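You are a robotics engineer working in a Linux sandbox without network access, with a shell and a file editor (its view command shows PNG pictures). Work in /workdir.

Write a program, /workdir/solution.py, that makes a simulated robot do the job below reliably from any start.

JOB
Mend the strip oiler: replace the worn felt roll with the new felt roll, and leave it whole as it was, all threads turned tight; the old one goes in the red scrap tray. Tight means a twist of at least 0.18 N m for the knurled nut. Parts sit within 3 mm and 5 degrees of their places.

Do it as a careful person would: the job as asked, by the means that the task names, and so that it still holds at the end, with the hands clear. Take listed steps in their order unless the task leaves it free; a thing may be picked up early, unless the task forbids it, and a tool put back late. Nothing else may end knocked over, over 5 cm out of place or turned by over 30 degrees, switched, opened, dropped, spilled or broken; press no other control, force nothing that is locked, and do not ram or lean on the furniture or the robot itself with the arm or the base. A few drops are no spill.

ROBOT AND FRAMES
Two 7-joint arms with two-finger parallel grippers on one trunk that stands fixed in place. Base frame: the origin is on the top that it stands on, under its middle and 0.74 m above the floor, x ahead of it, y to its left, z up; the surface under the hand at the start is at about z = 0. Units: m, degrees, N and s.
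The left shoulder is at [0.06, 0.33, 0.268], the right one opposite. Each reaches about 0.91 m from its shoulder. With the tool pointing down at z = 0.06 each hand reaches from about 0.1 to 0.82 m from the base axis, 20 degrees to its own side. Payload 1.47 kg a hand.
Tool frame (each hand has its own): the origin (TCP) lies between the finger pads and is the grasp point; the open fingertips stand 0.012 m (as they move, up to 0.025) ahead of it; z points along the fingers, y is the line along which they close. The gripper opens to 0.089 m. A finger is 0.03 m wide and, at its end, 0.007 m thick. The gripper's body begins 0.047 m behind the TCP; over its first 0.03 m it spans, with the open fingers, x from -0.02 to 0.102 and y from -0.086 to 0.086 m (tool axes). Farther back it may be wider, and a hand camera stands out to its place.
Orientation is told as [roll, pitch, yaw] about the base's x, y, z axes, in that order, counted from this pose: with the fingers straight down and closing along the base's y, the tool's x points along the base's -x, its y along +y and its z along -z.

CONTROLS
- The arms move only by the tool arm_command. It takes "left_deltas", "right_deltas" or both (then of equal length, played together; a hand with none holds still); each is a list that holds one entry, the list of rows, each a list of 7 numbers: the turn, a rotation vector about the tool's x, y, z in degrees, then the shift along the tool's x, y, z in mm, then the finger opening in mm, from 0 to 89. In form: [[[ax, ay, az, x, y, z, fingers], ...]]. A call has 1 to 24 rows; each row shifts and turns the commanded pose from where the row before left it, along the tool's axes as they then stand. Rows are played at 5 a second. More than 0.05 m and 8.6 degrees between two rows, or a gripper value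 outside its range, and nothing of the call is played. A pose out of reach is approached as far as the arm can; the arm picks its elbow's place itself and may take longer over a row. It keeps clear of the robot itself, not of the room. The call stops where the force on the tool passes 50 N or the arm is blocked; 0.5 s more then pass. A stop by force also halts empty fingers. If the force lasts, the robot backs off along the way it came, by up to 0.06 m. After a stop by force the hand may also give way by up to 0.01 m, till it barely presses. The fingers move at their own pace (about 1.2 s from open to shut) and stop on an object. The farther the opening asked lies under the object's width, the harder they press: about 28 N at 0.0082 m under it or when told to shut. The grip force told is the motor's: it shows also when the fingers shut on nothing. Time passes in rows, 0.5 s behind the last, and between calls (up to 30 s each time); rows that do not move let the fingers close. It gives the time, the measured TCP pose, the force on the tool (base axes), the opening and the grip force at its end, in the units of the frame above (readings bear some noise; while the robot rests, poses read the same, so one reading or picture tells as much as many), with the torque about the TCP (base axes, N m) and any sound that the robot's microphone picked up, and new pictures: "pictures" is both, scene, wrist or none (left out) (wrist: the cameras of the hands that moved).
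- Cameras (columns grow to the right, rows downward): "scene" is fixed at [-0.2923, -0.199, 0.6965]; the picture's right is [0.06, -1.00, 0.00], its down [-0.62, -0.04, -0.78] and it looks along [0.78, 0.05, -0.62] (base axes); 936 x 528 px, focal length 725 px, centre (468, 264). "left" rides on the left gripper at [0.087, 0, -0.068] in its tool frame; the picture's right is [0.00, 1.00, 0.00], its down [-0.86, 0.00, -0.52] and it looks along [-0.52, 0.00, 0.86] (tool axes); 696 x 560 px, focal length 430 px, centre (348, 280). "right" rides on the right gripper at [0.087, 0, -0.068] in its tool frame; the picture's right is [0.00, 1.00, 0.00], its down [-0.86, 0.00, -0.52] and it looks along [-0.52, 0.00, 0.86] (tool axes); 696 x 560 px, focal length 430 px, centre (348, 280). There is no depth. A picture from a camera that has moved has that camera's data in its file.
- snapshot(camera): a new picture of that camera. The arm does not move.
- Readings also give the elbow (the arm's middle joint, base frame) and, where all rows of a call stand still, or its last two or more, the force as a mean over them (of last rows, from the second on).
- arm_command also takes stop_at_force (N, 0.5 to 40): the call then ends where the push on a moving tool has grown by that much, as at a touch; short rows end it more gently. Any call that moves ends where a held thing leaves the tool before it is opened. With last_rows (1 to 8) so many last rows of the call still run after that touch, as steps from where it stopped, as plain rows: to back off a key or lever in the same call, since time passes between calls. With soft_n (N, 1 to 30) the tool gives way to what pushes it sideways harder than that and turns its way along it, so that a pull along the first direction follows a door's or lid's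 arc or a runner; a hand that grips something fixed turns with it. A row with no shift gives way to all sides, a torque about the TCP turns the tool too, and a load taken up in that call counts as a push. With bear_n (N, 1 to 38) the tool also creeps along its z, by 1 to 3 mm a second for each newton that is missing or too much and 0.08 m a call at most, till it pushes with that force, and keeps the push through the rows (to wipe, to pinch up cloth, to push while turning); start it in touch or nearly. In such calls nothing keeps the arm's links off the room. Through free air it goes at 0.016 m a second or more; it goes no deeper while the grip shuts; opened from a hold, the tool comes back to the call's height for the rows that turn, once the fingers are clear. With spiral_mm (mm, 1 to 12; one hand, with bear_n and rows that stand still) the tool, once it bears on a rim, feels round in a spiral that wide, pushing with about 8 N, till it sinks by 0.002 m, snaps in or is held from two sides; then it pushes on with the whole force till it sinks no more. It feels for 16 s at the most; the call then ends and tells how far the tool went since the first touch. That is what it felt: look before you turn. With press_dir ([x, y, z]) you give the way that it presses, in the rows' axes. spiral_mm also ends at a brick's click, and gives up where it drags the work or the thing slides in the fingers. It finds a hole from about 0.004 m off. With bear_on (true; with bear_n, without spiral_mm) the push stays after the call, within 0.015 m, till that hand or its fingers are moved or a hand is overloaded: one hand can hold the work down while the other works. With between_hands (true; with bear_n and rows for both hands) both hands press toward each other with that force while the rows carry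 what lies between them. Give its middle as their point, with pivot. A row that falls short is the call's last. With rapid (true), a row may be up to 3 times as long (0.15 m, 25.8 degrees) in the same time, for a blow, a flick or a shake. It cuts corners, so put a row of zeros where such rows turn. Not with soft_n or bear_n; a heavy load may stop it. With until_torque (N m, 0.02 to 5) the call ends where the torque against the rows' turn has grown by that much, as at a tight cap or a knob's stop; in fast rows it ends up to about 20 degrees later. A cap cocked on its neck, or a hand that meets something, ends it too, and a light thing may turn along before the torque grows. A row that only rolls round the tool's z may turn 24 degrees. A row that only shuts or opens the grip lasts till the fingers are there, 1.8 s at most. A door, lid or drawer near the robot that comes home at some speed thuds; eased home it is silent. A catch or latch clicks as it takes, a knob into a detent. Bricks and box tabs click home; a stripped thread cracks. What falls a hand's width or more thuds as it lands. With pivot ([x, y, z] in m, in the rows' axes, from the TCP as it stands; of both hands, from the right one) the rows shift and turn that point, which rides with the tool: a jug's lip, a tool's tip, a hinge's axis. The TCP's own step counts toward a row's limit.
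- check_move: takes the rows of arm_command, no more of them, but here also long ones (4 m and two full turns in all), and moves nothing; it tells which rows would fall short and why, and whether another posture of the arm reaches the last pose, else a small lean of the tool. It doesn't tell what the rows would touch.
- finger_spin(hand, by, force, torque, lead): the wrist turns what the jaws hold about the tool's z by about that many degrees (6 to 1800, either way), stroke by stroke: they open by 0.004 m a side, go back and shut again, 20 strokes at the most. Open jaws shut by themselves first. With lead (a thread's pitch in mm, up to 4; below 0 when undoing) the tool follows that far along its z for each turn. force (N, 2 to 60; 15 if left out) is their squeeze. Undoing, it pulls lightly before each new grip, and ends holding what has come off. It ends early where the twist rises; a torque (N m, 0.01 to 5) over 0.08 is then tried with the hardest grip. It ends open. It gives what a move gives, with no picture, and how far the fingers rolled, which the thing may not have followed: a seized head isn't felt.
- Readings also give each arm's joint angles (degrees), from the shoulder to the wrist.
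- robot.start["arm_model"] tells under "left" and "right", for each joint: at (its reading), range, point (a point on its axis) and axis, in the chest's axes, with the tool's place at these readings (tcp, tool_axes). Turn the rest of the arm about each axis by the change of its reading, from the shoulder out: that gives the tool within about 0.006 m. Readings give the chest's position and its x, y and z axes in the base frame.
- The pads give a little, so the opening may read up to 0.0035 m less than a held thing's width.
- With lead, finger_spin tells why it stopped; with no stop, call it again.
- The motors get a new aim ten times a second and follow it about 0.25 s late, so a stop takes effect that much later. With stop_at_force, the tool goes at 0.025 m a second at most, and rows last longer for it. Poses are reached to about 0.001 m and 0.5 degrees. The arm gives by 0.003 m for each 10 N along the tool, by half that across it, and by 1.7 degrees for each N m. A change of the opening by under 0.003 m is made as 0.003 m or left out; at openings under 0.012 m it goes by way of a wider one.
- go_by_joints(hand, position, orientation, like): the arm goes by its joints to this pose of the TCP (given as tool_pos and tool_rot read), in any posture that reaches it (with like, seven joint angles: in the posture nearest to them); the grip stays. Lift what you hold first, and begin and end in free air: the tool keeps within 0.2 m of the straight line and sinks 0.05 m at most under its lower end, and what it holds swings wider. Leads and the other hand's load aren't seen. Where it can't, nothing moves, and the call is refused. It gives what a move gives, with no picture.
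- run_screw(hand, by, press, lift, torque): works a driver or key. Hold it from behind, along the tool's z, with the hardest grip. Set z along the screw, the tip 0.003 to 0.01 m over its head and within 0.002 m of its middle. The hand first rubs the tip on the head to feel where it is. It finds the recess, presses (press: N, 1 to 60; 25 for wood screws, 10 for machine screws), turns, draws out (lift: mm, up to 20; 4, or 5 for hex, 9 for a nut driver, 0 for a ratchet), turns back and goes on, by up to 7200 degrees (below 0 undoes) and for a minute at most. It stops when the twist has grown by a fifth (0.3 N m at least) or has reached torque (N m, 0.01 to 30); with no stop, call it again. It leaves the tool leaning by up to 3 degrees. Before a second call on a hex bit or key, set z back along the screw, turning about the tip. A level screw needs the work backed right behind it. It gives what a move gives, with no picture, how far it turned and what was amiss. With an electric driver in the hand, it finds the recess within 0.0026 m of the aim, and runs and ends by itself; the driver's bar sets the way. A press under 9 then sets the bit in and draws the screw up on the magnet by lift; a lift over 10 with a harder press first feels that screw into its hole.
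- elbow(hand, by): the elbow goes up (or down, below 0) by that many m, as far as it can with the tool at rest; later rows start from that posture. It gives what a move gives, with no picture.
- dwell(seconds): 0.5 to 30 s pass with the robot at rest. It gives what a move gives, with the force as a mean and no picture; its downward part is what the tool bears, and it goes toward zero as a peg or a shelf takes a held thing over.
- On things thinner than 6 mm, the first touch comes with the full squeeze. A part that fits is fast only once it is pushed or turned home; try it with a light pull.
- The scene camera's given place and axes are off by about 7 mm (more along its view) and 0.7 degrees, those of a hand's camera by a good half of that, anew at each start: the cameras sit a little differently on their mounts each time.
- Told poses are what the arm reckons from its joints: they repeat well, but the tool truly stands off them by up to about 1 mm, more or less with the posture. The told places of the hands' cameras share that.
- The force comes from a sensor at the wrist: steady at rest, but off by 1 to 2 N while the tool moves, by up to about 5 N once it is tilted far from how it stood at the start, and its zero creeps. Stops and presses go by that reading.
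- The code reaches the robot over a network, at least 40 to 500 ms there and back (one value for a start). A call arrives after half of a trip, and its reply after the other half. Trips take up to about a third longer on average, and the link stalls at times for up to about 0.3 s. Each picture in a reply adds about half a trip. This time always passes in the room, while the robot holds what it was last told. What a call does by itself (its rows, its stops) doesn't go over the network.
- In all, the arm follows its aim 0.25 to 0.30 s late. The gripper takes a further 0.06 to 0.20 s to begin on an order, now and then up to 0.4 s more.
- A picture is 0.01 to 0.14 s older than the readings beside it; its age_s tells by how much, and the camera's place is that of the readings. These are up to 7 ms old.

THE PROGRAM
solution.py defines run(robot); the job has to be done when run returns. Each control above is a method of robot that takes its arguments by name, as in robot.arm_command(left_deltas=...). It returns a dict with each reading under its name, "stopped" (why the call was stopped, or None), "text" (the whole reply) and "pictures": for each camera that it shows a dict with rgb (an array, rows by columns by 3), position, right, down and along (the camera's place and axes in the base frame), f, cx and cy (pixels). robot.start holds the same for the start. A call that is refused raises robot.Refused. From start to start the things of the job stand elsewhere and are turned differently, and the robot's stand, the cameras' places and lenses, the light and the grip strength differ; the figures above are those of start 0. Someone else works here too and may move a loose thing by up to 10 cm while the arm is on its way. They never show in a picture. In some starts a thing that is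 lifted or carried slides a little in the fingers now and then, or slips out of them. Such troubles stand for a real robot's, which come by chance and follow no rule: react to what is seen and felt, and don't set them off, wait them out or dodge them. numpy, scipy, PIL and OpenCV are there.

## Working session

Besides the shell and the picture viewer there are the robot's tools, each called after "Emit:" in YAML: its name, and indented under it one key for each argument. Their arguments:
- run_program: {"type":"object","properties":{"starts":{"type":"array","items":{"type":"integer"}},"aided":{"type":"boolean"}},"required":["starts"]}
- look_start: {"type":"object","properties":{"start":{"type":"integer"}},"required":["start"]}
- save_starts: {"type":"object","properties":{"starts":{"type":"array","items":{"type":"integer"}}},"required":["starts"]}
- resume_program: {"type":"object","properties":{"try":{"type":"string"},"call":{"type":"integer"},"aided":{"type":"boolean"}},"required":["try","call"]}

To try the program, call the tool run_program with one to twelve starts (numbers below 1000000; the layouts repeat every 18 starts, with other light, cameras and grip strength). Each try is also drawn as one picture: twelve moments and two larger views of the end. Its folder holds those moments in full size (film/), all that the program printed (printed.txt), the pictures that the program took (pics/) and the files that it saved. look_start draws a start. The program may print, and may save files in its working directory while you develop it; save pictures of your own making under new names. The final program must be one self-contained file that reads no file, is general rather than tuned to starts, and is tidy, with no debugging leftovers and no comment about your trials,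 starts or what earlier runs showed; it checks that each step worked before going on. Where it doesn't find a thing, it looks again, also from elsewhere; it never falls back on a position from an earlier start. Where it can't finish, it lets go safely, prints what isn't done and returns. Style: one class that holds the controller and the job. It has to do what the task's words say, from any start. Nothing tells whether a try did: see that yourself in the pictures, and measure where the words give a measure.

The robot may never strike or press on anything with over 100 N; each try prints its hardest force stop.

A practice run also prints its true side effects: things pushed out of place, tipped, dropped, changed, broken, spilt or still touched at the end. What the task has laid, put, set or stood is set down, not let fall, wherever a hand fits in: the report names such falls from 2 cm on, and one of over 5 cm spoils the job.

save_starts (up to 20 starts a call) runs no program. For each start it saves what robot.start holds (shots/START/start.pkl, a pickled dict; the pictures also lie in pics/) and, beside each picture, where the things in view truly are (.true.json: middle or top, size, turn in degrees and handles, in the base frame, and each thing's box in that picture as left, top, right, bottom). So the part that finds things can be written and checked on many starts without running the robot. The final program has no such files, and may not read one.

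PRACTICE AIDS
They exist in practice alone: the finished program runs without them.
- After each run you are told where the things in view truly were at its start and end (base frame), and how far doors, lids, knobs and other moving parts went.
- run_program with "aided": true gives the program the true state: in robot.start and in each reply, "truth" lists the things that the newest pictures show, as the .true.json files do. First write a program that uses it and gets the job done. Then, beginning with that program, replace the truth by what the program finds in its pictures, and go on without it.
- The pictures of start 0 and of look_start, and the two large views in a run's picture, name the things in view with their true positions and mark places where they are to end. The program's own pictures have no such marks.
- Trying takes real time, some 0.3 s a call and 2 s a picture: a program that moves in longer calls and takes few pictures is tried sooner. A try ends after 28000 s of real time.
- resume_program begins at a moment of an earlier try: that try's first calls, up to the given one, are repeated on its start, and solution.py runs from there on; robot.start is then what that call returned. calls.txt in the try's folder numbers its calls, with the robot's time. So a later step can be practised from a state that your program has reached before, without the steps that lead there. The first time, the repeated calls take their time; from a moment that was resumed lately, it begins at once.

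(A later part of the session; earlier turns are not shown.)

Emit:
run_program:
  starts: [0,1,2,3,4,5,6,7,8]
  aided: true

```text
start 0: the program ran to its end; ended at 71 s after 36 calls; force stops 0; side effects: none; picture: runs/009_start0/film.png
truly, at the start (base frame, m): new felt roll middle [0.257, 0.056, 0.018], turned -131.0 degrees; oiler bridge middle [0.284, -0.087, 0.114], turned -45.0 degrees; knurled nut middle [0.32, -0.122, 0.108], turned -45.0 degrees; worn felt roll middle [0.284, -0.087, 0.069], turned -45.0 degrees; scrap top [0.513, -0.261, 0.004], turned -50.0 degrees; leaflet middle [0.454, 0.081, 0.133], turned -45.0 degrees; red scrap tray middle [0.513, -0.261, 0.015], turned -50.0 degrees; roll rest middle [0.115, 0.055, 0.017], turned -45.0 degrees
truly, at the end (base frame, m): new felt roll middle [0.257, 0.056, 0.018], turned -131.0 degrees; oiler bridge middle [0.284, -0.087, 0.114], turned -45.0 degrees; knurled nut middle [0.32, -0.122, 0.108], turned -45.0 degrees; worn felt roll middle [0.284, -0.087, 0.069], turned -45.0 degrees; scrap top [0.513, -0.261, 0.004], turned -50.0 degrees; leaflet middle [0.454, 0.081, 0.133], turned -45.0 degrees; roll rest middle [0.115, 0.055, 0.017], turned -45.0 degrees; red scrap tray middle [0.513, -0.261, 0.015], turned -50.0 degrees
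6 arm_co l n1  [0.3326, 0.4563, 0.4106] [-0.3, 0.1, 84.8] F [-0.1, -0.1, 0.0] M [0.01, -0.01, 0.0] w 0.0887 0.0 q [8, -35, -20, 115, -12, 97, -106]  
   .14 t29.7 arm_co l n12  [0.2703, 0.1993, 0.4108] [0.4, 0.2, -0.1] F [0.1, 0.0, 0.0] M [-0.01, 0.03, 0.0] w 0.0887 0.0 q [39, -41, -4, 121, -3, 100, -145]  
   .15 view 4
   .16 t35.5 arm_co l n24  [0.3676, 0.2133, 0.4102] [0.2, 0.0, 175.6] F [-0.1, 0.2, -0.2] M [-0.03, -0.01, 0.0] w 0.0887 0.0 q [-9, -29, 20, 112, 10, 96, 5]  
   .17 t38.7 arm_co l n13  [0.4202, 0.2214, 0.4096] [-0.3, -0.4, -89.8] F [-0.1, 0.2, 0.1] M [-0.02, -0.01, 0.0] w 0.0887 0.1 q [-33, -23, 37, 104, 14, 95, 93]  
   .18 view 5
   .19 t42.0 arm_co l n12  [0.5006, 0.0996, 0.4099] [-0.2, 0.1, -175.1] F [0.0, 0.5, 0.3] M [-0.07, 0.0, 0.0] w 0.0887 0.0 q [-15, 10, 49, 79, -8, 95, 38]  
   .20 view 6
   .21 t46.0 arm_co l n15  [0.33, 0.4565, 0.4094] [0.4, 0.0, -122.4] F [0.2, -0.1, 0.2] M [0.02, 0.03, 0.0] w 0.0887 0.1 q [-42, -33, 11, 116, 6, 96, 25]  
   .22 t48.9 arm_co r n11  [0.2872, -0.1143, 0.4091] [-0.1, 0.0, 97.4] F [0.2, 0.0, 0.0] M [0.01, 0.02, 0.0] w 0.0887 0.0 q [-23, -44, 38, 112, 26, 104, 95]  
   .23 t50.4 elbow r n {'by': 0.3} [0.2875, -0.1144, 0.4089] [-0.1, -0.2, 97.5] F [-0.1, -0.1, 0.2] M [0.02, -0.02, 0.01] w 0.0887 0.0 q [9, -33, 22, 114, 12, 96, 112]  
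   .24 t52.4 arm_co r n7  [0.2872, -0.1134, 0.2005] [0.4, 0.3, 97.2] F [0.5, -0.4, 0.0] M [0.05, 0.09, 0.0] w 0.0887 0.1 q [12, -33, 29, 148, 17, 63, 111]  
   .25 view 7
   .26 t55.8 arm_co r n12  [0.3108, -0.0863, 0.2009] [-0.1, 0.3, -177.7] F [0.7, -0.2, 0.1] M [0.04, 0.09, 0.0] w 0.0887 0.0 q [26, -23, 17, 143, 7, 59, 36]  
   .27 view 8
   .28 t59.3 arm_co r n13  [0.2822, -0.0607, 0.2003] [0.2, 0.2, -87.6] F [0.5, -0.2, 0.0] M [0.05, 0.08, 0.0] w 0.0887 0.1 q [43, -22, 7, 143, 3, 58, -44]  
   .29 view 9
   .30 t62.6 arm_co r n12  [0.2576, -0.0857, 0.2003] [-0.1, 0.0, -2.8] F [0.2, -0.2, -0.1] M [0.04, 0.03, 0.0] w 0.0887 0.1 q [59, -30, -8, 149, -4, 61, -122]  
   .31 view 10
   .32 t65.4 arm_co r n8  [0.2338, 0.0921, 0.2008] [-0.4, 0.0, -56.9] F [0.2, -0.2, 0.2] M [0.04, 0.05, 0.01] w 0.0887 0.0 q [59, -1, 9, 122, 0, 59, -56]  
   .33 t66.4 arm_co r n2  [0.2341, 0.0917, 0.1645] [0.3, 0.3, -56.9] F [0.3, -0.2, 0.3] M [0.06, 0.04, -0.01] w 0.0887 0.1 q [59, 2, 9, 126, 0, 52, -55]  
   .34 view 11
   .35 t70.8 arm_co r n17  [0.299, 0.0575, 0.1639] [0.3, -0.1, -177.5] F [0.3, -0.1, 0.1] M [0.03, 0.05, 0.0] w 0.0887 0.1 q [53, 2, 5, 126, 0, 53, 56]  
   .36 view 12

start 1: the program ran to its end; ended at 69 s after 35 calls; force stops 0; side effects: none; picture: runs/009_start1/film.png
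truly, at the start (base frame, m): new felt roll middle [0.498, 0.097, 0.018], turned 38.0 degrees; oiler bridge middle [0.43, 0.137, 0.114], turned -148.0 degrees; knurled nut middle [0.388, 0.11, 0.108], turned -148.0 degrees; worn felt roll middle [0.43, 0.137, 0.069], turned -148.0 degrees; scrap top [0.214, 0.124, 0.004], turned -177.0 degrees; leaflet middle [0.517, -0.065, 0.133], turned -151.0 degrees; roll rest middle [0.606, 0.27, 0.017], turned -148.0 degrees; red scrap tray middle [0.214, 0.124, 0.015], turned -177.0 degrees
truly, at the end (base frame, m): new felt roll middle [0.498, 0.097, 0.018], turned 38.0 degrees; oiler bridge middle [0.43, 0.137, 0.114], turned -148.0 degrees; knurled nut middle [0.388, 0.11, 0.108], turned -148.0 degrees; worn felt roll middle [0.43, 0.137, 0.069], turned -148.0 degrees; scrap top [0.214, 0.124, 0.004], turned -177.0 degrees; leaflet middle [0.517, -0.065, 0.133], turned -151.0 degrees; roll rest middle [0.606, 0.27, 0.017], turned -148.0 degrees; red scrap tray middle [0.214, 0.124, 0.015], turned -177.0 degrees
rm_co r n12  [0.5001, -0.0988, 0.4098] [0.0, 0.0, 175.2] F [0.0, -0.1, -0.1] M [0.01, 0.0, -0.01] w 0.0889 0.1 q [-10, 8, 43, 79, -6, 94, 37]  
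   .12 view 3
   .13 t27.0 arm_co r n15  [0.3307, -0.4573, 0.4105] [0.0, 0.2, 122.5] F [-0.2, -0.1, -0.1] M [0.03, 0.0, 0.0] w 0.0889 0.1 q [-35, -32, 6, 116, 3, 96, 28]  
   .14 t27.9 arm_co l n1  [0.3319, 0.4568, 0.4103] [0.1, 0.0, 84.8] F [-0.1, 0.0, -0.4] M [0.0, -0.02, 0.0] w 0.0889 0.0 q [33, -43, -33, 114, -22, 103, -93]  
   .15 t31.1 arm_co l n12  [0.2705, 0.2, 0.4103] [0.2, -0.1, 0.1] F [0.0, -0.2, -0.3] M [0.02, 0.01, 0.0] w 0.0889 0.1 q [65, -44, -17, 121, -13, 102, -130]  
   .16 view 4
   .17 t37.0 arm_co l n24  [0.3708, 0.2145, 0.4094] [0.4, -0.2, -179.9] F [-0.1, 0.1, -0.3] M [-0.01, -0.02, 0.0] w 0.0889 0.0 q [16, -26, 3, 112, 2, 94, 19]  
   .18 t40.1 arm_co l n12  [0.421, 0.22, 0.4093] [-0.2, -0.3, -89.9] F [-0.1, 0.1, -0.1] M [-0.03, -0.02, 0.0] w 0.0889 0.1 q [-1, -18, 14, 105, 5, 93, 103]  
   .19 view 5
   .20 t43.6 arm_co l n12  [0.5003, 0.1008, 0.4097] [0.0, 0.2, -175.0] F [0.1, -0.1, -0.3] M [0.01, 0.01, 0.0] w 0.0889 0.1 q [10, 6, 20, 80, -2, 94, 34]  
   .21 view 6
   .22 t47.4 arm_co l n13  [0.4237, 0.163, 0.4102] [0.1, 0.2, -77.2] F [0.1, 0.0, -0.6] M [0.0, 0.02, 0.0] w 0.0889 0.1 q [4, -14, 17, 100, 4, 93, 124]  
   .23 t49.5 arm_co l n7  [0.4241, 0.163, 0.2006] [-0.3, -0.1, -77.8] F [-0.4, 0.2, -0.2] M [-0.02, -0.06, 0.0] w 0.0889 0.0 q [4, -12, 19, 134, 5, 58, 123]  
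   .24 view 7
   .25 t53.0 arm_co l n12  [0.4555, 0.1449, 0.201] [0.1, 0.0, -162.5] F [0.0, 0.1, -0.1] M [-0.02, -0.01, 0.0] w 0.0889 0.0 q [10, -5, 15, 127, 2, 58, 41]  
   .26 view 8
   .27 t56.8 arm_co l n13  [0.4378, 0.1113, 0.2003] [-0.1, 0.0, 107.5] F [0.0, 0.0, -0.2] M [0.0, 0.0, -0.01] w 0.0889 0.1 q [16, -5, 14, 127, 1, 58, -43]  
   .28 view 9
   .29 t60.3 arm_co l n12  [0.4047, 0.127, 0.2004] [-0.1, -0.1, 22.3] F [-0.1, 0.0, -0.2] M [0.0, -0.01, 0.0] w 0.0889 0.0 q [22, -12, 8, 134, 2, 58, -129]  
   .30 view 10
   .31 t63.5 arm_co l n10  [0.5008, 0.0546, 0.2001] [0.1, -0.2, 92.3] F [-0.1, -0.2, 0.0] M [0.01, -0.03, 0.0] w 0.0889 0.0 q [22, 11, 10, 108, -2, 61, -54]  
   .32 t64.6 arm_co l n2  [0.4993, 0.0543, 0.1637] [0.0, -0.1, 91.7] F [0.0, 0.1, 0.1] M [-0.02, -0.01, 0.0] w 0.0889 0.1 q [23, 13, 10, 112, -3, 56, -54]  
   .33 view 11
   .34 t69.1 arm_co l n17  [0.5334, 0.1202, 0.1635] [0.2, -0.2, -147.7] F [-0.3, 0.2, -0.1] M [-0.03, -0.06, 0.0] w 0.0889 0.0 q [27, 13, -4, 112, 1, 55, 55]  
   .35 view 12

start 2: the program ran to its end; ended at 73 s after 36 calls; force stops 0; side effects: none; picture: runs/009_start2/film.png
truly, at the start (base frame, m): new felt roll middle [0.494, 0.131, 0.018], turned -116.0 degrees; oiler bridge middle [0.52, 0.051, 0.114], turned -168.0 degrees; knurled nut middle [0.471, 0.041, 0.108], turned -168.0 degrees; worn felt roll middle [0.52, 0.051, 0.069], turned -168.0 degrees; scrap top [0.297, 0.009, 0.004], turned -173.0 degrees; leaflet middle [0.621, -0.143, 0.133], turned -168.0 degrees; red scrap tray middle [0.297, 0.009, 0.015], turned -173.0 degrees
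truly, at the end (base frame, m): new felt roll middle [0.494, 0.131, 0.018], turned -116.0 degrees; oiler bridge middle [0.52, 0.051, 0.114], turned -168.0 degrees; knurled nut middle [0.471, 0.041, 0.108], turned -168.0 degrees; worn felt roll middle [0.52, 0.051, 0.069], turned -168.0 degrees; scrap top [0.297, 0.009, 0.004], turned -173.0 degrees; roll rest middle [0.731, 0.117, 0.017], turned -168.0 degrees; leaflet middle [0.621, -0.143, 0.133], turned -168.0 degrees; red scrap tray middle [0.297, 0.009, 0.015], turned -173.0 degrees
13 t27.1 arm_co l n1  [0.3314, 0.4564, 0.4101] [0.0, -0.1, 85.1] F [0.0, -0.2, 0.2] M [0.03, 0.01, 0.01] w 0.0888 0.0 q [21, -39, -28, 115, -17, 100, -99]  
   .14 t30.3 arm_co l n12  [0.27, 0.1997, 0.41] [0.0, 0.1, -0.2] F [-0.1, 0.3, -0.1] M [-0.03, 0.0, 0.0] w 0.0888 0.1 q [54, -43, -12, 121, -8, 101, -137]  
   .15 view 4
   .16 t36.4 arm_co l n24  [0.3678, 0.2132, 0.4102] [0.0, 0.0, 175.2] F [-0.2, -0.2, 0.3] M [0.03, -0.02, 0.0] w 0.0888 0.0 q [7, -27, 10, 112, 4, 94, 11]  
   .17 t39.8 arm_co l n13  [0.4206, 0.2204, 0.4105] [0.1, -0.1, -89.9] F [-0.3, -0.1, 0.0] M [0.0, -0.04, 0.02] w 0.0888 0.1 q [-12, -19, 22, 105, 7, 93, 100]  
   .18 view 5
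   .19 t43.5 arm_co l n12  [0.4999, 0.0998, 0.4109] [-0.1, 0.0, -174.9] F [0.2, -0.2, 0.0] M [0.03, 0.05, 0.01] w 0.0888 0.0 q [1, 8, 30, 79, -4, 95, 35]  
   .20 view 6
   .21 t47.3 arm_co l n13  [0.5164, 0.078, 0.411] [-0.1, -0.1, -81.3] F [-0.1, -0.2, 0.1] M [0.03, -0.01, 0.0] w 0.0888 0.1 q [11, 13, 22, 71, -5, 96, 131]  
   .22 t49.7 arm_co l n8  [0.5157, 0.0772, 0.1998] [0.1, 0.0, -81.4] F [0.2, -0.4, 0.1] M [0.05, 0.04, 0.01] w 0.0888 0.0 q [10, 12, 20, 108, -5, 61, 131]  
   .23 view 7
   .24 t53.4 arm_co l n12  [0.5463, 0.0578, 0.201] [0.0, 0.0, -166.1] F [0.0, -0.3, -0.1] M [0.05, 0.02, 0.02] w 0.0888 0.1 q [2, 21, 32, 98, -12, 64, 51]  
   .25 view 8
   .26 t57.3 arm_co l n13  [0.5263, 0.0246, 0.2003] [-0.1, 0.1, 103.4] F [0.1, -0.3, -0.2] M [0.04, 0.03, 0.01] w 0.0888 0.0 q [-7, 25, 48, 98, -20, 66, -30]  
   .27 view 9
   .28 t60.9 arm_co l n12  [0.4943, 0.042, 0.2008] [0.1, 0.0, 19.2] F [0.4, -0.6, -0.2] M [0.1, 0.06, 0.01] w 0.0888 0.1 q [-25, 24, 67, 107, -25, 66, -110]  
   .29 view 10
   .30 t64.4 arm_co l n11  [0.4984, 0.0894, 0.2003] [0.2, 0.1, 95.5] F [0.0, -0.6, 0.0] M [0.09, 0.0, 0.0] w 0.0888 0.0 q [-24, 13, 56, 113, -12, 61, -47]  
   .31 t65.6 arm_co l n2  [0.4976, 0.0885, 0.1648] [0.1, 0.1, 95.3] F [0.0, -0.6, 0.2] M [0.08, 0.0, 0.01] w 0.0888 0.1 q [-22, 16, 54, 116, -15, 56, -45]  
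   .32 view 11
   .33 t67.2 arm_co l n1  [0.4975, 0.0891, 0.1791] [0.1, 0.1, 95.3] F [-0.2, -0.7, 0.0] M [0.11, -0.02, 0.01] w 0.0888 0.0 q [-23, 14, 55, 115, -14, 58, -46]  
   .34 t71.4 arm_co l n17  [0.5295, 0.1555, 0.181] [0.0, 0.1, -144.6] F [0.0, -0.6, -0.2] M [0.08, 0.02, 0.01] w 0.0888 0.1 q [-13, 10, 35, 114, -7, 57, 61]  
   .35 t72.3 arm_co l n1  [0.5281, 0.1547, 0.1637] [0.0, 0.1, -144.8] F [0.4, -0.6, -0.1] M [0.08, 0.06, 0.02] w 0.0888 0.0 q [-16, 12, 39, 116, -9, 55, 62]  
   .36 view 12

start 3: the program ran to its end; ended at 71 s after 36 calls; force stops 0; side effects: none; picture: runs/009_start3/film.png
truly, at the start (base frame, m): new felt roll middle [0.499, -0.205, 0.018], turned -16.0 degrees; oiler bridge middle [0.508, -0.084, 0.114], turned 176.0 degrees; knurled nut middle [0.458, -0.08, 0.108], turned 176.0 degrees; worn felt roll middle [0.508, -0.084, 0.069], turned 176.0 degrees; scrap top [0.41, 0.032, 0.004], turned -145.0 degrees; red scrap tray middle [0.41, 0.032, 0.015], turned -145.0 degrees; leaflet middle [0.603, -0.333, 0.133], turned 176.0 degrees
truly, at the end (base frame, m): new felt roll middle [0.499, -0.205, 0.018], turned -16.0 degrees; oiler bridge middle [0.508, -0.084, 0.114], turned 176.0 degrees; knurled nut middle [0.458, -0.08, 0.108], turned 176.0 degrees; worn felt roll middle [0.508, -0.084, 0.069], turned 176.0 degrees; scrap top [0.41, 0.032, 0.004], turned -145.0 degrees; leaflet middle [0.603, -0.333, 0.133], turned 176.0 degrees; roll rest middle [0.728, -0.078, 0.017], turned 176.0 degrees; red scrap tray middle [0.41, 0.032, 0.015], turned -145.0 degrees
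3319, 0.4569, 0.4105] [0.1, 0.1, 84.8] F [0.0, 0.0, 0.3] M [0.0, 0.0, 0.01] w 0.0888 0.1 q [16, -37, -25, 115, -15, 99, -102]  
   .14 t28.6 arm_co l n12  [0.2707, 0.1999, 0.4096] [0.0, -0.2, 0.2] F [0.2, 0.0, 0.2] M [-0.01, 0.01, 0.0] w 0.0888 0.1 q [47, -42, -8, 122, -6, 100, -140]  
   .15 view 4
   .16 t34.4 arm_co l n24  [0.3706, 0.213, 0.4098] [0.0, -0.4, 179.9] F [0.0, -0.2, 0.2] M [0.02, 0.01, 0.0] w 0.0888 0.1 q [0, -27, 14, 111, 7, 95, 13]  
   .17 t37.5 arm_co l n12  [0.4202, 0.2199, 0.4094] [-0.2, 0.1, -90.1] F [0.0, 0.2, 0.5] M [-0.02, 0.0, 0.0] w 0.0888 0.0 q [-18, -20, 27, 104, 9, 94, 98]  
   .18 view 5
   .19 t40.8 arm_co l n12  [0.4997, 0.0995, 0.41] [0.0, -0.1, -175.0] F [-0.1, 0.2, -0.1] M [-0.04, -0.01, 0.0] w 0.0888 0.0 q [-4, 8, 36, 79, -4, 95, 36]  
   .20 view 6
   .21 t44.9 arm_co l n15  [0.3321, 0.4571, 0.4098] [0.5, 0.1, -122.5] F [-0.5, 0.3, 0.2] M [-0.02, -0.08, 0.01] w 0.0888 0.0 q [-30, -32, 3, 116, 2, 96, 30]  
   .22 t48.4 arm_co r n14  [0.5031, -0.1103, 0.4088] [0.1, 0.0, 78.8] F [-0.1, 0.1, -0.5] M [-0.01, -0.02, 0.0] w 0.0888 0.0 q [-8, 8, 38, 80, -5, 94, 131]  
   .23 t50.6 arm_co r n7  [0.5031, -0.1109, 0.2005] [0.1, 0.0, 78.9] F [0.0, -0.3, 0.1] M [0.05, 0.01, 0.0] w 0.0888 0.1 q [-8, 8, 35, 114, -5, 60, 131]  
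   .24 view 7
   .25 t53.9 arm_co r n12  [0.5337, -0.0916, 0.2005] [-0.1, 0.2, 163.9] F [0.0, -0.1, -0.1] M [0.01, -0.01, -0.01] w 0.0888 0.1 q [-13, 17, 44, 106, -14, 62, 52]  
   .26 view 8
   .27 t57.3 arm_co r n12  [0.5154, -0.058, 0.1999] [-0.1, -0.2, -106.2] F [0.0, -0.3, -0.5] M [0.05, 0.0, 0.0] w 0.0888 0.1 q [-21, 23, 60, 104, -22, 65, -28]  
   .28 view 9
   .29 t60.7 arm_co r n12  [0.4828, -0.0739, 0.2003] [0.1, -0.3, -21.4] F [0.2, 0.4, -0.1] M [-0.05, 0.04, 0.0] w 0.0888 0.1 q [-42, 29, 83, 113, -32, 67, -104]  
   .30 t62.0 elbow r n {'by': 0.3} [0.4832, -0.0738, 0.2007] [0.1, -0.3, -21.6] F [0.2, 0.0, -0.1] M [0.0, 0.03, 0.0] w 0.0888 0.1 q [-33, 15, 69, 114, -17, 61, -115]  
   .31 view 10
   .32 t65.3 arm_co r n12  [0.5092, -0.1643, 0.2013] [-0.3, -0.1, -104.0] F [0.3, 0.1, 0.0] M [-0.03, 0.04, -0.01] w 0.0888 0.1 q [-33, 6, 55, 117, -6, 60, -52]  
   .33 t66.5 arm_co r n2  [0.5094, -0.1634, 0.1633] [0.1, 0.0, -104.1] F [0.2, -0.1, -0.1] M [0.02, 0.03, -0.01] w 0.0888 0.1 q [-32, 10, 54, 121, -10, 54, -48]  
   .34 view 11
   .35 t70.9 arm_co r n17  [0.5292, -0.235, 0.1643] [0.0, 0.0, 135.8] F [0.0, -0.1, -0.4] M [0.01, 0.0, -0.01] w 0.0888 0.1 q [-24, 7, 36, 121, -5, 53, 60]  
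   .36 view 12

start 4: the program ran to its end; ended at 78 s after 37 calls; force stops 0; side effects: none; picture: runs/009_start4/film.png
truly, at the start (base frame, m): new felt roll middle [0.27, -0.017, 0.018], turned 102.0 degrees; oiler bridge middle [0.28, -0.171, 0.114], turned -51.0 degrees; knurled nut middle [0.312, -0.21, 0.108], turned -51.0 degrees; worn felt roll middle [0.28, -0.171, 0.069], turned -51.0 degrees; scrap top [0.296, -0.376, 0.004], turned -48.0 degrees; leaflet middle [0.465, -0.021, 0.133], turned -51.0 degrees; red scrap tray middle [0.296, -0.376, 0.015], turned -48.0 degrees; roll rest middle [0.126, -0.013, 0.017], turned -51.0 degrees
truly, at the end (base frame, m): new felt roll middle [0.27, -0.017, 0.018], turned 102.0 degrees; oiler bridge middle [0.28, -0.171, 0.114], turned -51.0 degrees; knurled nut middle [0.312, -0.21, 0.108], turned -51.0 degrees; worn felt roll middle [0.28, -0.171, 0.069], turned -51.0 degrees; scrap top [0.296, -0.376, 0.004], turned -48.0 degrees; leaflet middle [0.465, -0.021, 0.133], turned -51.0 degrees; roll rest middle [0.126, -0.013, 0.017], turned -51.0 degrees; red scrap tray middle [0.296, -0.376, 0.015], turned -48.0 degrees
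 [0.3324, 0.4565, 0.41] [0.0, -0.2, 84.9] F [-0.2, -0.3, 0.1] M [0.04, -0.02, 0.0] w 0.0887 0.1 q [13, -36, -23, 115, -14, 98, -103]  
   .15 t38.1 arm_co l n12  [0.2701, 0.1993, 0.4115] [-0.1, -0.1, 0.2] F [-0.2, -0.2, 0.1] M [0.02, -0.02, 0.0] w 0.0887 0.0 q [45, -42, -7, 121, -5, 100, -141]  
   .16 view 4
   .17 t43.8 arm_co l n24  [0.3705, 0.2135, 0.4114] [0.3, -0.2, 179.8] F [0.0, -0.1, -0.1] M [0.02, 0.01, 0.0] w 0.0887 0.0 q [-5, -27, 17, 111, 8, 95, 11]  
   .18 t46.8 arm_co l n12  [0.4204, 0.2202, 0.4112] [-0.2, -0.2, -90.3] F [-0.1, -0.4, 0.0] M [0.05, -0.02, 0.0] w 0.0887 0.0 q [-26, -21, 32, 104, 12, 94, 95]  
   .19 view 5
   .20 t50.1 arm_co l n12  [0.4998, 0.0997, 0.4118] [-0.1, -0.1, -175.1] F [-0.1, 0.1, 0.2] M [-0.01, -0.03, 0.0] w 0.0887 0.1 q [-10, 9, 42, 78, -6, 95, 37]  
   .21 view 6
   .22 t54.0 arm_co l n15  [0.3308, 0.4571, 0.41] [0.3, -0.1, -122.5] F [-0.3, -0.6, -0.3] M [0.08, -0.05, 0.01] w 0.0887 0.1 q [-36, -32, 7, 116, 4, 96, 28]  
   .23 t56.5 arm_co r n9  [0.2785, -0.1974, 0.4083] [-0.3, 0.1, 85.7] F [0.0, 0.1, 0.0] M [-0.01, -0.01, 0.0] w 0.0887 0.1 q [-34, -54, 30, 119, 26, 109, 88]  
   .24 t58.0 elbow r n {'by': 0.3} [0.2787, -0.1978, 0.4085] [-0.1, 0.0, 85.8] F [-0.1, 0.0, 0.1] M [0.0, -0.02, 0.0] w 0.0887 0.0 q [7, -42, 13, 121, 9, 100, 113]  
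   .25 t60.0 arm_co r n7  [0.2781, -0.1982, 0.2003] [0.0, 0.1, 85.8] F [-0.1, -0.1, 0.1] M [0.01, -0.02, 0.0] w 0.0887 0.0 q [9, -46, 19, 158, 15, 68, 111]  
   .26 view 7
   .27 t63.3 arm_co r n12  [0.3066, -0.1756, 0.2002] [0.2, -0.1, 171.0] F [-0.1, 0.0, 0.2] M [0.01, -0.01, 0.0] w 0.0887 0.0 q [28, -35, 4, 152, 2, 62, 39]  
   .28 view 8
   .29 t66.6 arm_co r n12  [0.2839, -0.1441, 0.2005] [0.0, 0.2, -99.0] F [0.0, 0.0, 0.0] M [0.0, -0.02, 0.0] w 0.0887 0.1 q [50, -36, -10, 153, -6, 62, -36]  
   .30 view 9
   .31 t69.8 arm_co r n12  [0.2531, -0.1641, 0.2008] [0.2, -0.2, -14.3] F [-0.1, -0.1, 0.3] M [0.01, -0.01, 0.0] w 0.0887 0.1 q [68, -48, -24, 157, -19, 69, -107]  
   .32 view 10
   .33 t72.1 arm_co r n7  [0.2526, 0.0213, 0.2] [-0.6, -0.3, -64.1] F [0.0, -0.1, 0.2] M [0.02, 0.0, 0.0] w 0.0887 0.0 q [71, -11, -9, 133, -2, 58, -53]  
   .34 t73.1 arm_co r n2  [0.2509, 0.0211, 0.1642] [0.4, 0.2, -63.6] F [0.0, 0.0, 0.1] M [0.0, -0.01, 0.0] w 0.0887 0.1 q [70, -9, -9, 138, -2, 51, -54]  
   .35 view 11
   .36 t77.4 arm_co r n17  [0.3128, -0.02, 0.1644] [0.1, 0.1, 176.1] F [-0.3, 0.1, 0.2] M [-0.02, -0.04, 0.01] w 0.0887 0.0 q [58, -8, -7, 137, -2, 51, 56]  
   .37 view 12

start 5: the program ran to its end; ended at 79 s after 37 calls; force stops 0; side effects: none; picture: runs/009_start5/film.png
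truly, at the start (base frame, m): new felt roll middle [0.235, 0.011, 0.018], turned -98.0 degrees; oiler bridge middle [0.351, -0.175, 0.114], turned -41.0 degrees; knurled nut middle [0.389, -0.207, 0.108], turned -41.0 degrees; worn felt roll middle [0.351, -0.175, 0.069], turned -41.0 degrees; scrap top [0.392, -0.408, 0.004], turned -53.0 degrees; leaflet middle [0.491, 0.011, 0.133], turned -42.0 degrees; red scrap tray middle [0.392, -0.408, 0.015], turned -53.0 degrees; roll rest middle [0.171, -0.047, 0.017], turned -41.0 degrees
truly, at the end (base frame, m): new felt roll middle [0.235, 0.011, 0.018], turned -98.0 degrees; oiler bridge middle [0.351, -0.175, 0.114], turned -41.0 degrees; knurled nut middle [0.389, -0.207, 0.108], turned -41.0 degrees; worn felt roll middle [0.351, -0.175, 0.069], turned -41.0 degrees; scrap top [0.392, -0.408, 0.004], turned -53.0 degrees; roll rest middle [0.171, -0.047, 0.017], turned -41.0 degrees; leaflet middle [0.491, 0.011, 0.133], turned -42.0 degrees
 0.4565, 0.4103] [0.0, 0.2, 84.8] F [-0.3, 0.1, 0.1] M [-0.02, -0.05, 0.01] w 0.0889 0.0 q [14, -36, -24, 115, -14, 98, -103]  
   .15 t37.8 arm_co l n12  [0.2701, 0.1995, 0.4094] [0.6, 0.0, -0.2] F [-0.1, 0.2, 0.1] M [-0.03, -0.02, 0.0] w 0.0889 0.0 q [45, -42, -7, 121, -5, 100, -141]  
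   .16 view 4
   .17 t43.5 arm_co l n24  [0.368, 0.2129, 0.4101] [0.5, 0.1, 175.3] F [-0.1, 0.1, 0.0] M [-0.03, -0.02, 0.0] w 0.0889 0.0 q [-3, -28, 16, 112, 8, 95, 8]  
   .18 t46.7 arm_co l n13  [0.421, 0.2207, 0.4095] [0.1, -0.3, -89.6] F [-0.2, -0.1, 0.0] M [0.01, -0.04, 0.0] w 0.0889 0.1 q [-25, -22, 32, 105, 12, 94, 96]  
   .19 view 5
   .20 t49.9 arm_co l n12  [0.4986, 0.0995, 0.4105] [0.2, 0.0, -175.4] F [-0.1, 0.3, -0.1] M [-0.04, -0.02, -0.01] w 0.0889 0.1 q [-10, 8, 42, 80, -5, 94, 36]  
   .21 view 6
   .22 t53.8 arm_co l n15  [0.3309, 0.4567, 0.4113] [0.2, 0.0, -122.9] F [-0.2, 0.0, 0.2] M [0.0, -0.04, 0.01] w 0.0889 0.0 q [-34, -32, 6, 116, 3, 96, 28]  
   .23 t56.2 arm_co r n8  [0.345, -0.2017, 0.4088] [-0.1, 0.3, 78.1] F [0.0, 0.3, 0.1] M [-0.05, 0.0, 0.01] w 0.0889 0.1 q [-52, -50, 40, 112, 31, 108, 88]  
   .24 t57.8 elbow r n {'by': 0.3} [0.3454, -0.2017, 0.4096] [-0.1, 0.1, 78.2] F [-0.1, 0.1, 0.0] M [-0.02, -0.02, 0.0] w 0.0889 0.1 q [-10, -33, 22, 114, 12, 97, 112]  
   .25 t59.8 arm_co r n7  [0.3452, -0.2001, 0.1997] [0.1, -0.1, 78.3] F [-0.4, 0.1, 0.1] M [-0.02, -0.07, 0.01] w 0.0889 0.1 q [-7, -34, 28, 149, 18, 63, 111]  
   .26 view 7
   .27 t63.0 arm_co r n12  [0.3768, -0.1829, 0.2003] [0.0, -0.2, 162.6] F [-0.1, 0.1, -0.2] M [-0.02, -0.01, 0.0] w 0.0889 0.1 q [8, -22, 16, 143, 7, 59, 36]  
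   .28 view 8
   .29 t66.5 arm_co r n13  [0.3587, -0.1498, 0.2] [0.3, -0.2, -106.8] F [0.0, 0.3, 0.0] M [-0.04, -0.01, 0.0] w 0.0889 0.1 q [25, -22, 6, 143, 2, 58, -44]  
   .30 view 9
   .31 t69.8 arm_co r n12  [0.3256, -0.1654, 0.2011] [0.4, -0.2, -21.7] F [-0.3, 0.3, -0.1] M [-0.05, -0.04, -0.01] w 0.0889 0.1 q [40, -30, -8, 150, -4, 60, -123]  
   .32 view 10
   .33 t73.0 arm_co r n8  [0.214, 0.0468, 0.2018] [-0.2, 0.1, -57.6] F [-0.2, 0.4, 0.0] M [-0.05, -0.03, 0.0] w 0.0889 0.1 q [47, -11, 20, 132, 4, 58, -58]  
   .34 t74.8 arm_co r n2  [0.2117, 0.048, 0.1631] [-0.1, 0.1, -57.0] F [-0.1, 0.3, -0.2] M [-0.04, -0.03, 0.0] w 0.0889 0.0 q [47, -8, 21, 136, 4, 51, -58]  
   .35 view 11
   .36 t79.1 arm_co r n17  [0.2774, 0.013, 0.1639] [-0.2, -0.1, -177.4] F [-0.5, 0.6, 0.1] M [-0.1, -0.07, 0.01] w 0.0889 0.2 q [33, -8, 24, 136, 4, 51, 51]  
   .37 view 12

start 6: the program ran to its end; ended at 82 s after 38 calls; force stops 0; side effects: none; picture: runs/009_start6/film.png
truly, at the start (base frame, m): new felt roll middle [0.247, -0.269, 0.018], turned -24.0 degrees; oiler bridge middle [0.31, -0.092, 0.114], turned -47.0 degrees; knurled nut middle [0.344, -0.128, 0.108], turned -47.0 degrees; worn felt roll middle [0.31, -0.092, 0.069], turned -47.0 degrees; scrap top [0.413, -0.298, 0.004], turned -73.0 degrees; leaflet middle [0.486, 0.036, 0.133], turned -47.0 degrees; red scrap tray middle [0.413, -0.298, 0.015], turned -73.0 degrees
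truly, at the end (base frame, m): new felt roll middle [0.247, -0.269, 0.018], turned -24.0 degrees; oiler bridge middle [0.31, -0.092, 0.114], turned -47.0 degrees; knurled nut middle [0.344, -0.128, 0.108], turned -47.0 degrees; worn felt roll middle [0.31, -0.092, 0.069], turned -47.0 degrees; scrap top [0.413, -0.298, 0.004], turned -73.0 degrees; red scrap tray middle [0.413, -0.298, 0.015], turned -73.0 degrees; leaflet middle [0.486, 0.036, 0.133], turned -47.0 degrees; roll rest middle [0.144, 0.055, 0.017], turned -47.0 degrees
705, 0.1991, 0.4107] [0.3, 0.1, -0.1] F [0.0, 0.3, -0.3] M [-0.04, 0.02, 0.0] w 0.0887 0.0 q [27, -41, 3, 121, 2, 100, -151]  
   .16 view 4
   .17 t44.7 arm_co l n24  [0.368, 0.2135, 0.4099] [0.5, -0.2, 175.3] F [0.4, 0.5, -0.4] M [-0.08, 0.07, 0.0] w 0.0887 0.0 q [-24, -32, 30, 111, 16, 97, -2]  
   .18 t47.9 arm_co l n13  [0.4205, 0.2216, 0.4102] [-0.2, -0.4, -89.8] F [0.8, 0.3, 0.1] M [-0.05, 0.11, -0.01] w 0.0887 0.1 q [-55, -32, 48, 103, 24, 99, 83]  
   .19 t49.4 elbow l n {'by': 0.3} [0.4206, 0.2214, 0.41] [-0.3, -0.4, -89.9] F [0.2, 0.1, -0.1] M [-0.01, 0.03, 0.0] w 0.0887 0.1 q [-18, -20, 26, 104, 9, 94, 98]  
   .20 view 5
   .21 t52.6 arm_co l n12  [0.5003, 0.0996, 0.4111] [-0.1, 0.0, -175.2] F [0.4, -0.5, 0.5] M [0.06, 0.06, -0.01] w 0.0887 0.0 q [-4, 8, 35, 79, -5, 95, 36]  
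   .22 view 6
   .23 t56.4 arm_co l n15  [0.3288, 0.4569, 0.4103] [0.4, -0.1, -122.4] F [0.2, 0.1, -0.1] M [0.0, 0.03, 0.0] w 0.0887 0.0 q [-26, -32, 0, 116, 1, 96, 32]  
   .24 t59.4 arm_co r n11  [0.313, -0.1186, 0.4096] [0.5, 0.0, 93.1] F [0.0, -0.1, -0.1] M [0.01, 0.01, 0.0] w 0.0887 0.1 q [-53, -58, 43, 107, 40, 116, 80]  
   .25 t61.2 elbow r n {'by': 0.3} [0.3133, -0.1187, 0.4097] [0.5, 0.0, 93.2] F [0.0, 0.1, -0.2] M [-0.03, 0.0, 0.0] w 0.0887 0.1 q [8, -28, 21, 111, 10, 96, 115]  
   .26 t63.2 arm_co r n7  [0.3126, -0.1185, 0.2003] [-0.1, 0.2, 93.7] F [0.0, 0.0, -0.1] M [0.0, 0.01, 0.0] w 0.0887 0.0 q [11, -29, 27, 146, 14, 61, 114]  
   .27 view 7
   .28 t66.4 arm_co r n12  [0.3372, -0.0933, 0.2003] [-0.2, 0.2, 178.6] F [0.1, -0.4, -0.3] M [0.07, 0.02, -0.01] w 0.0887 0.0 q [24, -19, 15, 141, 6, 58, 37]  
   .29 view 8
   .30 t69.7 arm_co r n12  [0.3101, -0.0645, 0.2004] [0.1, -0.1, -91.5] F [0.2, 0.0, -0.2] M [-0.01, 0.04, 0.0] w 0.0887 0.0 q [39, -19, 7, 140, 2, 58, -44]  
   .31 view 9
   .32 t73.1 arm_co r n12  [0.2834, -0.0897, 0.2003] [0.2, -0.1, -6.1] F [0.7, 0.1, -0.2] M [-0.01, 0.1, 0.0] w 0.0887 0.0 q [55, -27, -7, 147, -4, 59, -124]  
   .33 view 10
   .34 t76.6 arm_co r n13  [0.2549, -0.227, 0.2007] [-0.1, 0.0, -102.5] F [0.3, 0.2, -0.2] M [-0.04, 0.05, -0.01] w 0.0887 0.1 q [25, -54, 2, 162, 2, 71, -52]  
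   .35 t77.6 arm_co r n2  [0.2559, -0.2282, 0.164] [-0.1, -0.1, -101.6] F [0.0, 0.0, 0.0] M [-0.02, 0.01, 0.0] w 0.0887 0.0 q [26, -51, 2, 168, 2, 64, -52]  
   .36 view 11
   .37 t81.8 arm_co r n17  [0.2791, -0.297, 0.1638] [0.1, -0.1, 138.0] F [0.6, -0.4, -0.3] M [0.05, 0.08, -0.01] w 0.0887 0.1 q [-10, -54, 19, 167, 16, 66, 36]  
   .38 view 12

start 7: the program ran to its end; ended at 92 s after 37 calls; force stops 0; side effects: none; picture: runs/009_start7/film.png
truly, at the start (base frame, m): new felt roll middle [0.338, -0.008, 0.018], turned 23.0 degrees; oiler bridge middle [0.393, -0.134, 0.114], turned -33.0 degrees; knurled nut middle [0.435, -0.161, 0.108], turned -33.0 degrees; worn felt roll middle [0.393, -0.134, 0.069], turned -33.0 degrees; scrap top [0.581, -0.327, 0.004], turned -14.0 degrees; leaflet middle [0.542, 0.061, 0.133], turned -33.0 degrees; red scrap tray middle [0.581, -0.327, 0.015], turned -14.0 degrees; roll rest middle [0.198, -0.032, 0.017], turned -33.0 degrees
truly, at the end (base frame, m): new felt roll middle [0.338, -0.008, 0.018], turned 23.0 degrees; oiler bridge middle [0.393, -0.134, 0.114], turned -33.0 degrees; knurled nut middle [0.435, -0.161, 0.108], turned -33.0 degrees; worn felt roll middle [0.393, -0.134, 0.069], turned -33.0 degrees; scrap top [0.581, -0.327, 0.004], turned -14.0 degrees; leaflet middle [0.542, 0.061, 0.133], turned -33.0 degrees; roll rest middle [0.198, -0.032, 0.017], turned -33.0 degrees; red scrap tray middle [0.581, -0.327, 0.015], turned -14.0 degrees
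.3321, 0.457, 0.4096] [-0.2, 0.0, 84.9] F [0.2, -0.2, 0.0] M [0.01, 0.04, 0.0] w 0.0888 0.0 q [-2, -33, -15, 116, -8, 96, -110]  
   .15 t43.6 arm_co l n12  [0.2704, 0.1994, 0.4109] [0.1, 0.0, 0.2] F [-0.4, -0.2, -0.3] M [0.01, -0.04, 0.0] w 0.0888 0.0 q [29, -41, 2, 121, 1, 100, -149]  
   .16 view 4
   .17 t50.0 arm_co l n24  [0.3708, 0.2137, 0.4098] [0.3, -0.3, -180.0] F [-0.6, 0.0, -0.2] M [-0.02, -0.08, 0.0] w 0.0888 0.3 q [-23, -31, 29, 111, 15, 97, 4]  
   .18 t53.4 arm_co l n12  [0.4202, 0.2204, 0.4097] [-0.3, -0.2, -90.3] F [-0.4, -0.2, 0.1] M [0.0, -0.05, 0.0] w 0.0888 0.1 q [-50, -30, 47, 104, 22, 98, 85]  
   .19 view 5
   .20 t57.4 arm_co l n12  [0.4999, 0.0995, 0.4104] [-0.1, 0.0, -175.0] F [-0.3, -0.4, 0.2] M [0.04, -0.03, 0.0] w 0.0888 0.0 q [-31, 15, 71, 79, -14, 96, 43]  
   .21 view 6
   .22 t62.1 arm_co l n15  [0.3311, 0.4571, 0.4094] [0.5, -0.1, -122.4] F [-0.2, 0.1, -0.2] M [-0.02, -0.03, 0.0] w 0.0888 0.1 q [-58, -35, 20, 116, 12, 98, 18]  
   .23 t65.1 arm_co r n10  [0.3899, -0.16, 0.4085] [0.2, 0.3, 80.3] F [0.2, 0.4, -0.2] M [-0.03, 0.02, 0.0] w 0.0888 0.0 q [-33, -28, 43, 105, 19, 97, 108]  
   .24 t67.5 arm_co r n7  [0.3885, -0.1603, 0.1999] [0.0, -0.2, 80.3] F [-0.1, 0.4, -0.2] M [-0.06, -0.01, 0.0] w 0.0888 0.1 q [-31, -30, 53, 138, 27, 64, 104]  
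   .25 t69.2 elbow r n {'by': 0.3} [0.3885, -0.1603, 0.2001] [-0.1, -0.3, 80.3] F [0.1, 0.1, -0.3] M [-0.02, 0.0, 0.0] w 0.0888 0.1 q [4, -19, 22, 140, 8, 58, 120]  
   .26 view 7
   .27 t73.3 arm_co r n12  [0.4194, -0.1403, 0.2001] [0.1, -0.3, 165.7] F [-0.2, -0.1, -0.2] M [0.02, -0.04, 0.0] w 0.0888 0.1 q [13, -10, 14, 132, 3, 58, 40]  
   .28 view 8
   .29 t77.3 arm_co r n12  [0.399, -0.1082, 0.2002] [0.3, 0.2, -104.6] F [0.1, -0.2, -0.2] M [0.04, 0.01, 0.0] w 0.0888 0.1 q [23, -11, 10, 133, 2, 57, -44]  
   .30 view 9
   .31 t81.5 arm_co r n12  [0.368, -0.1257, 0.2005] [-0.2, -0.1, -19.5] F [0.2, 0.2, -0.3] M [-0.03, 0.02, 0.0] w 0.0888 0.1 q [33, -17, 1, 139, 0, 58, -127]  
   .32 view 10
   .33 t84.7 arm_co r n7  [0.3234, 0.0328, 0.2006] [-0.4, 0.0, -70.9] F [0.3, 0.0, -0.1] M [0.0, 0.05, -0.01] w 0.0888 0.1 q [36, -2, 18, 124, 1, 59, -56]  
   .34 t86.0 arm_co r n2  [0.3238, 0.0323, 0.1637] [0.0, -0.2, -70.8] F [0.0, 0.2, -0.3] M [-0.02, 0.0, 0.01] w 0.0888 0.1 q [36, 0, 18, 128, 0, 52, -55]  
   .35 view 11
   .36 t91.0 arm_co r n17  [0.381, -0.0164, 0.1643] [-0.4, 0.3, 169.1] F [0.1, 0.1, -0.3] M [-0.01, 0.01, 0.0] w 0.0888 0.1 q [30, 0, 14, 128, 0, 51, 55]  
   .37 view 12

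start 8: the program ran to its end; ended at 68 s after 35 calls; force stops 0; side effects: none; picture: runs/009_start8/film.png
truly, at the start (base frame, m): new felt roll middle [0.191, -0.038, 0.023], turned 15.0 degrees; oiler bridge middle [0.406, -0.137, 0.114], turned -40.0 degrees; knurled nut middle [0.444, -0.169, 0.108], turned -40.0 degrees; worn felt roll middle [0.406, -0.137, 0.069], turned -40.0 degrees; scrap top [0.496, -0.305, 0.004], turned -57.0 degrees; leaflet middle [0.582, -0.064, 0.133], turned -46.0 degrees; red scrap tray middle [0.496, -0.305, 0.015], turned -57.0 degrees; roll rest middle [0.131, -0.044, 0.017], turned -69.0 degrees
truly, at the end (base frame, m): new felt roll middle [0.191, -0.038, 0.023], turned 15.0 degrees; oiler bridge middle [0.406, -0.137, 0.114], turned -40.0 degrees; knurled nut middle [0.444, -0.169, 0.108], turned -40.0 degrees; worn felt roll middle [0.406, -0.137, 0.069], turned -40.0 degrees; scrap top [0.496, -0.305, 0.004], turned -57.0 degrees; roll rest middle [0.131, -0.044, 0.017], turned -69.0 degrees; leaflet middle [0.582, -0.064, 0.133], turned -46.0 degrees; red scrap tray middle [0.496, -0.305, 0.015], turned -57.0 degrees
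r n15  [0.3302, -0.4566, 0.4087] [-0.3, -0.1, 122.3] F [0.4, -0.3, 0.1] M [0.04, 0.05, 0.0] w 0.0887 0.0 q [0, -34, -16, 116, -8, 97, 43]  
   .13 t26.7 arm_co l n1  [0.3316, 0.4568, 0.4111] [-0.2, 0.1, 84.9] F [0.0, -0.3, 0.2] M [0.04, 0.01, 0.01] w 0.0887 0.0 q [2, -34, -17, 116, -9, 97, -109]  
   .14 t29.7 arm_co l n12  [0.2704, 0.2001, 0.4113] [0.4, 0.4, -0.2] F [0.4, -0.2, -0.4] M [0.04, 0.06, 0.0] w 0.0887 0.1 q [33, -41, -1, 121, -1, 100, -148]  
   .15 view 4
   .16 t35.4 arm_co l n24  [0.3677, 0.2138, 0.4102] [0.6, 0.2, 175.5] F [-0.3, -0.6, 0.2] M [0.08, -0.07, 0.0] w 0.0887 0.0 q [-16, -30, 24, 112, 13, 96, 2]  
   .17 t38.5 arm_co l n13  [0.4207, 0.2207, 0.4108] [0.0, -0.3, -89.7] F [-0.5, -0.2, 0.4] M [0.03, -0.07, 0.01] w 0.0887 0.1 q [-42, -27, 42, 104, 18, 96, 89]  
   .18 view 5
   .19 t41.7 arm_co l n12  [0.4993, 0.0994, 0.4104] [0.0, 0.0, -175.4] F [0.0, -0.2, -0.5] M [0.03, 0.0, 0.01] w 0.0887 0.1 q [-23, 11, 59, 79, -10, 95, 39]  
   .20 view 6
   .21 t45.5 arm_co l n15  [0.33, 0.4565, 0.4109] [0.0, 0.1, -122.7] F [-0.1, -0.2, -0.2] M [0.04, -0.01, 0.01] w 0.0887 0.1 q [-51, -34, 16, 116, 9, 97, 21]  
   .22 t48.2 arm_co r n10  [0.4018, -0.1633, 0.4078] [0.1, 0.3, 78.9] F [0.0, -0.4, -0.4] M [0.05, 0.01, -0.02] w 0.0887 0.0 q [-2, -18, 22, 104, 6, 93, 121]  
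   .23 t50.2 arm_co r n7  [0.4007, -0.1637, 0.201] [-0.2, 0.1, 79.5] F [0.2, -0.2, 0.3] M [0.03, 0.02, 0.0] w 0.0887 0.1 q [0, -17, 25, 138, 8, 58, 120]  
   .24 view 7
   .25 t53.4 arm_co r n12  [0.433, -0.1445, 0.2015] [-0.3, -0.2, 163.9] F [0.1, -0.6, -0.3] M [0.11, 0.0, 0.0] w 0.0887 0.2 q [8, -9, 18, 131, 4, 58, 40]  
   .26 view 8
   .27 t56.8 arm_co r n13  [0.4132, -0.1114, 0.2011] [0.0, 0.0, -105.8] F [0.0, -0.2, 0.0] M [0.03, 0.0, -0.01] w 0.0887 0.1 q [17, -9, 14, 131, 2, 58, -44]  
   .28 view 9
   .29 t60.0 arm_co r n12  [0.3808, -0.1267, 0.2011] [-0.1, 0.1, -20.9] F [0.1, 0.0, -0.1] M [0.01, 0.01, 0.0] w 0.0887 0.0 q [26, -15, 6, 137, 2, 58, -128]  
   .30 view 10
   .31 t62.5 arm_co r n8  [0.1658, -0.004, 0.2008] [-0.1, -0.2, -54.3] F [0.0, -0.2, 0.2] M [0.04, 0.0, -0.01] w 0.0887 0.1 q [37, -27, 32, 144, 16, 61, -67]  
   .32 t63.5 arm_co r n2  [0.1667, -0.0035, 0.1686] [0.0, -0.1, -54.3] F [-0.1, -0.1, 0.0] M [0.01, -0.01, 0.0] w 0.0887 0.1 q [37, -24, 34, 147, 16, 55, -67]  
   .33 view 11
   .34 t67.5 arm_co r n16  [0.2334, -0.0333, 0.1687] [-0.2, -0.1, -173.9] F [-0.1, 0.0, 0.0] M [0.0, -0.02, -0.01] w 0.0887 0.0 q [9, -30, 48, 146, 27, 58, 32]  
   .35 view 12
```

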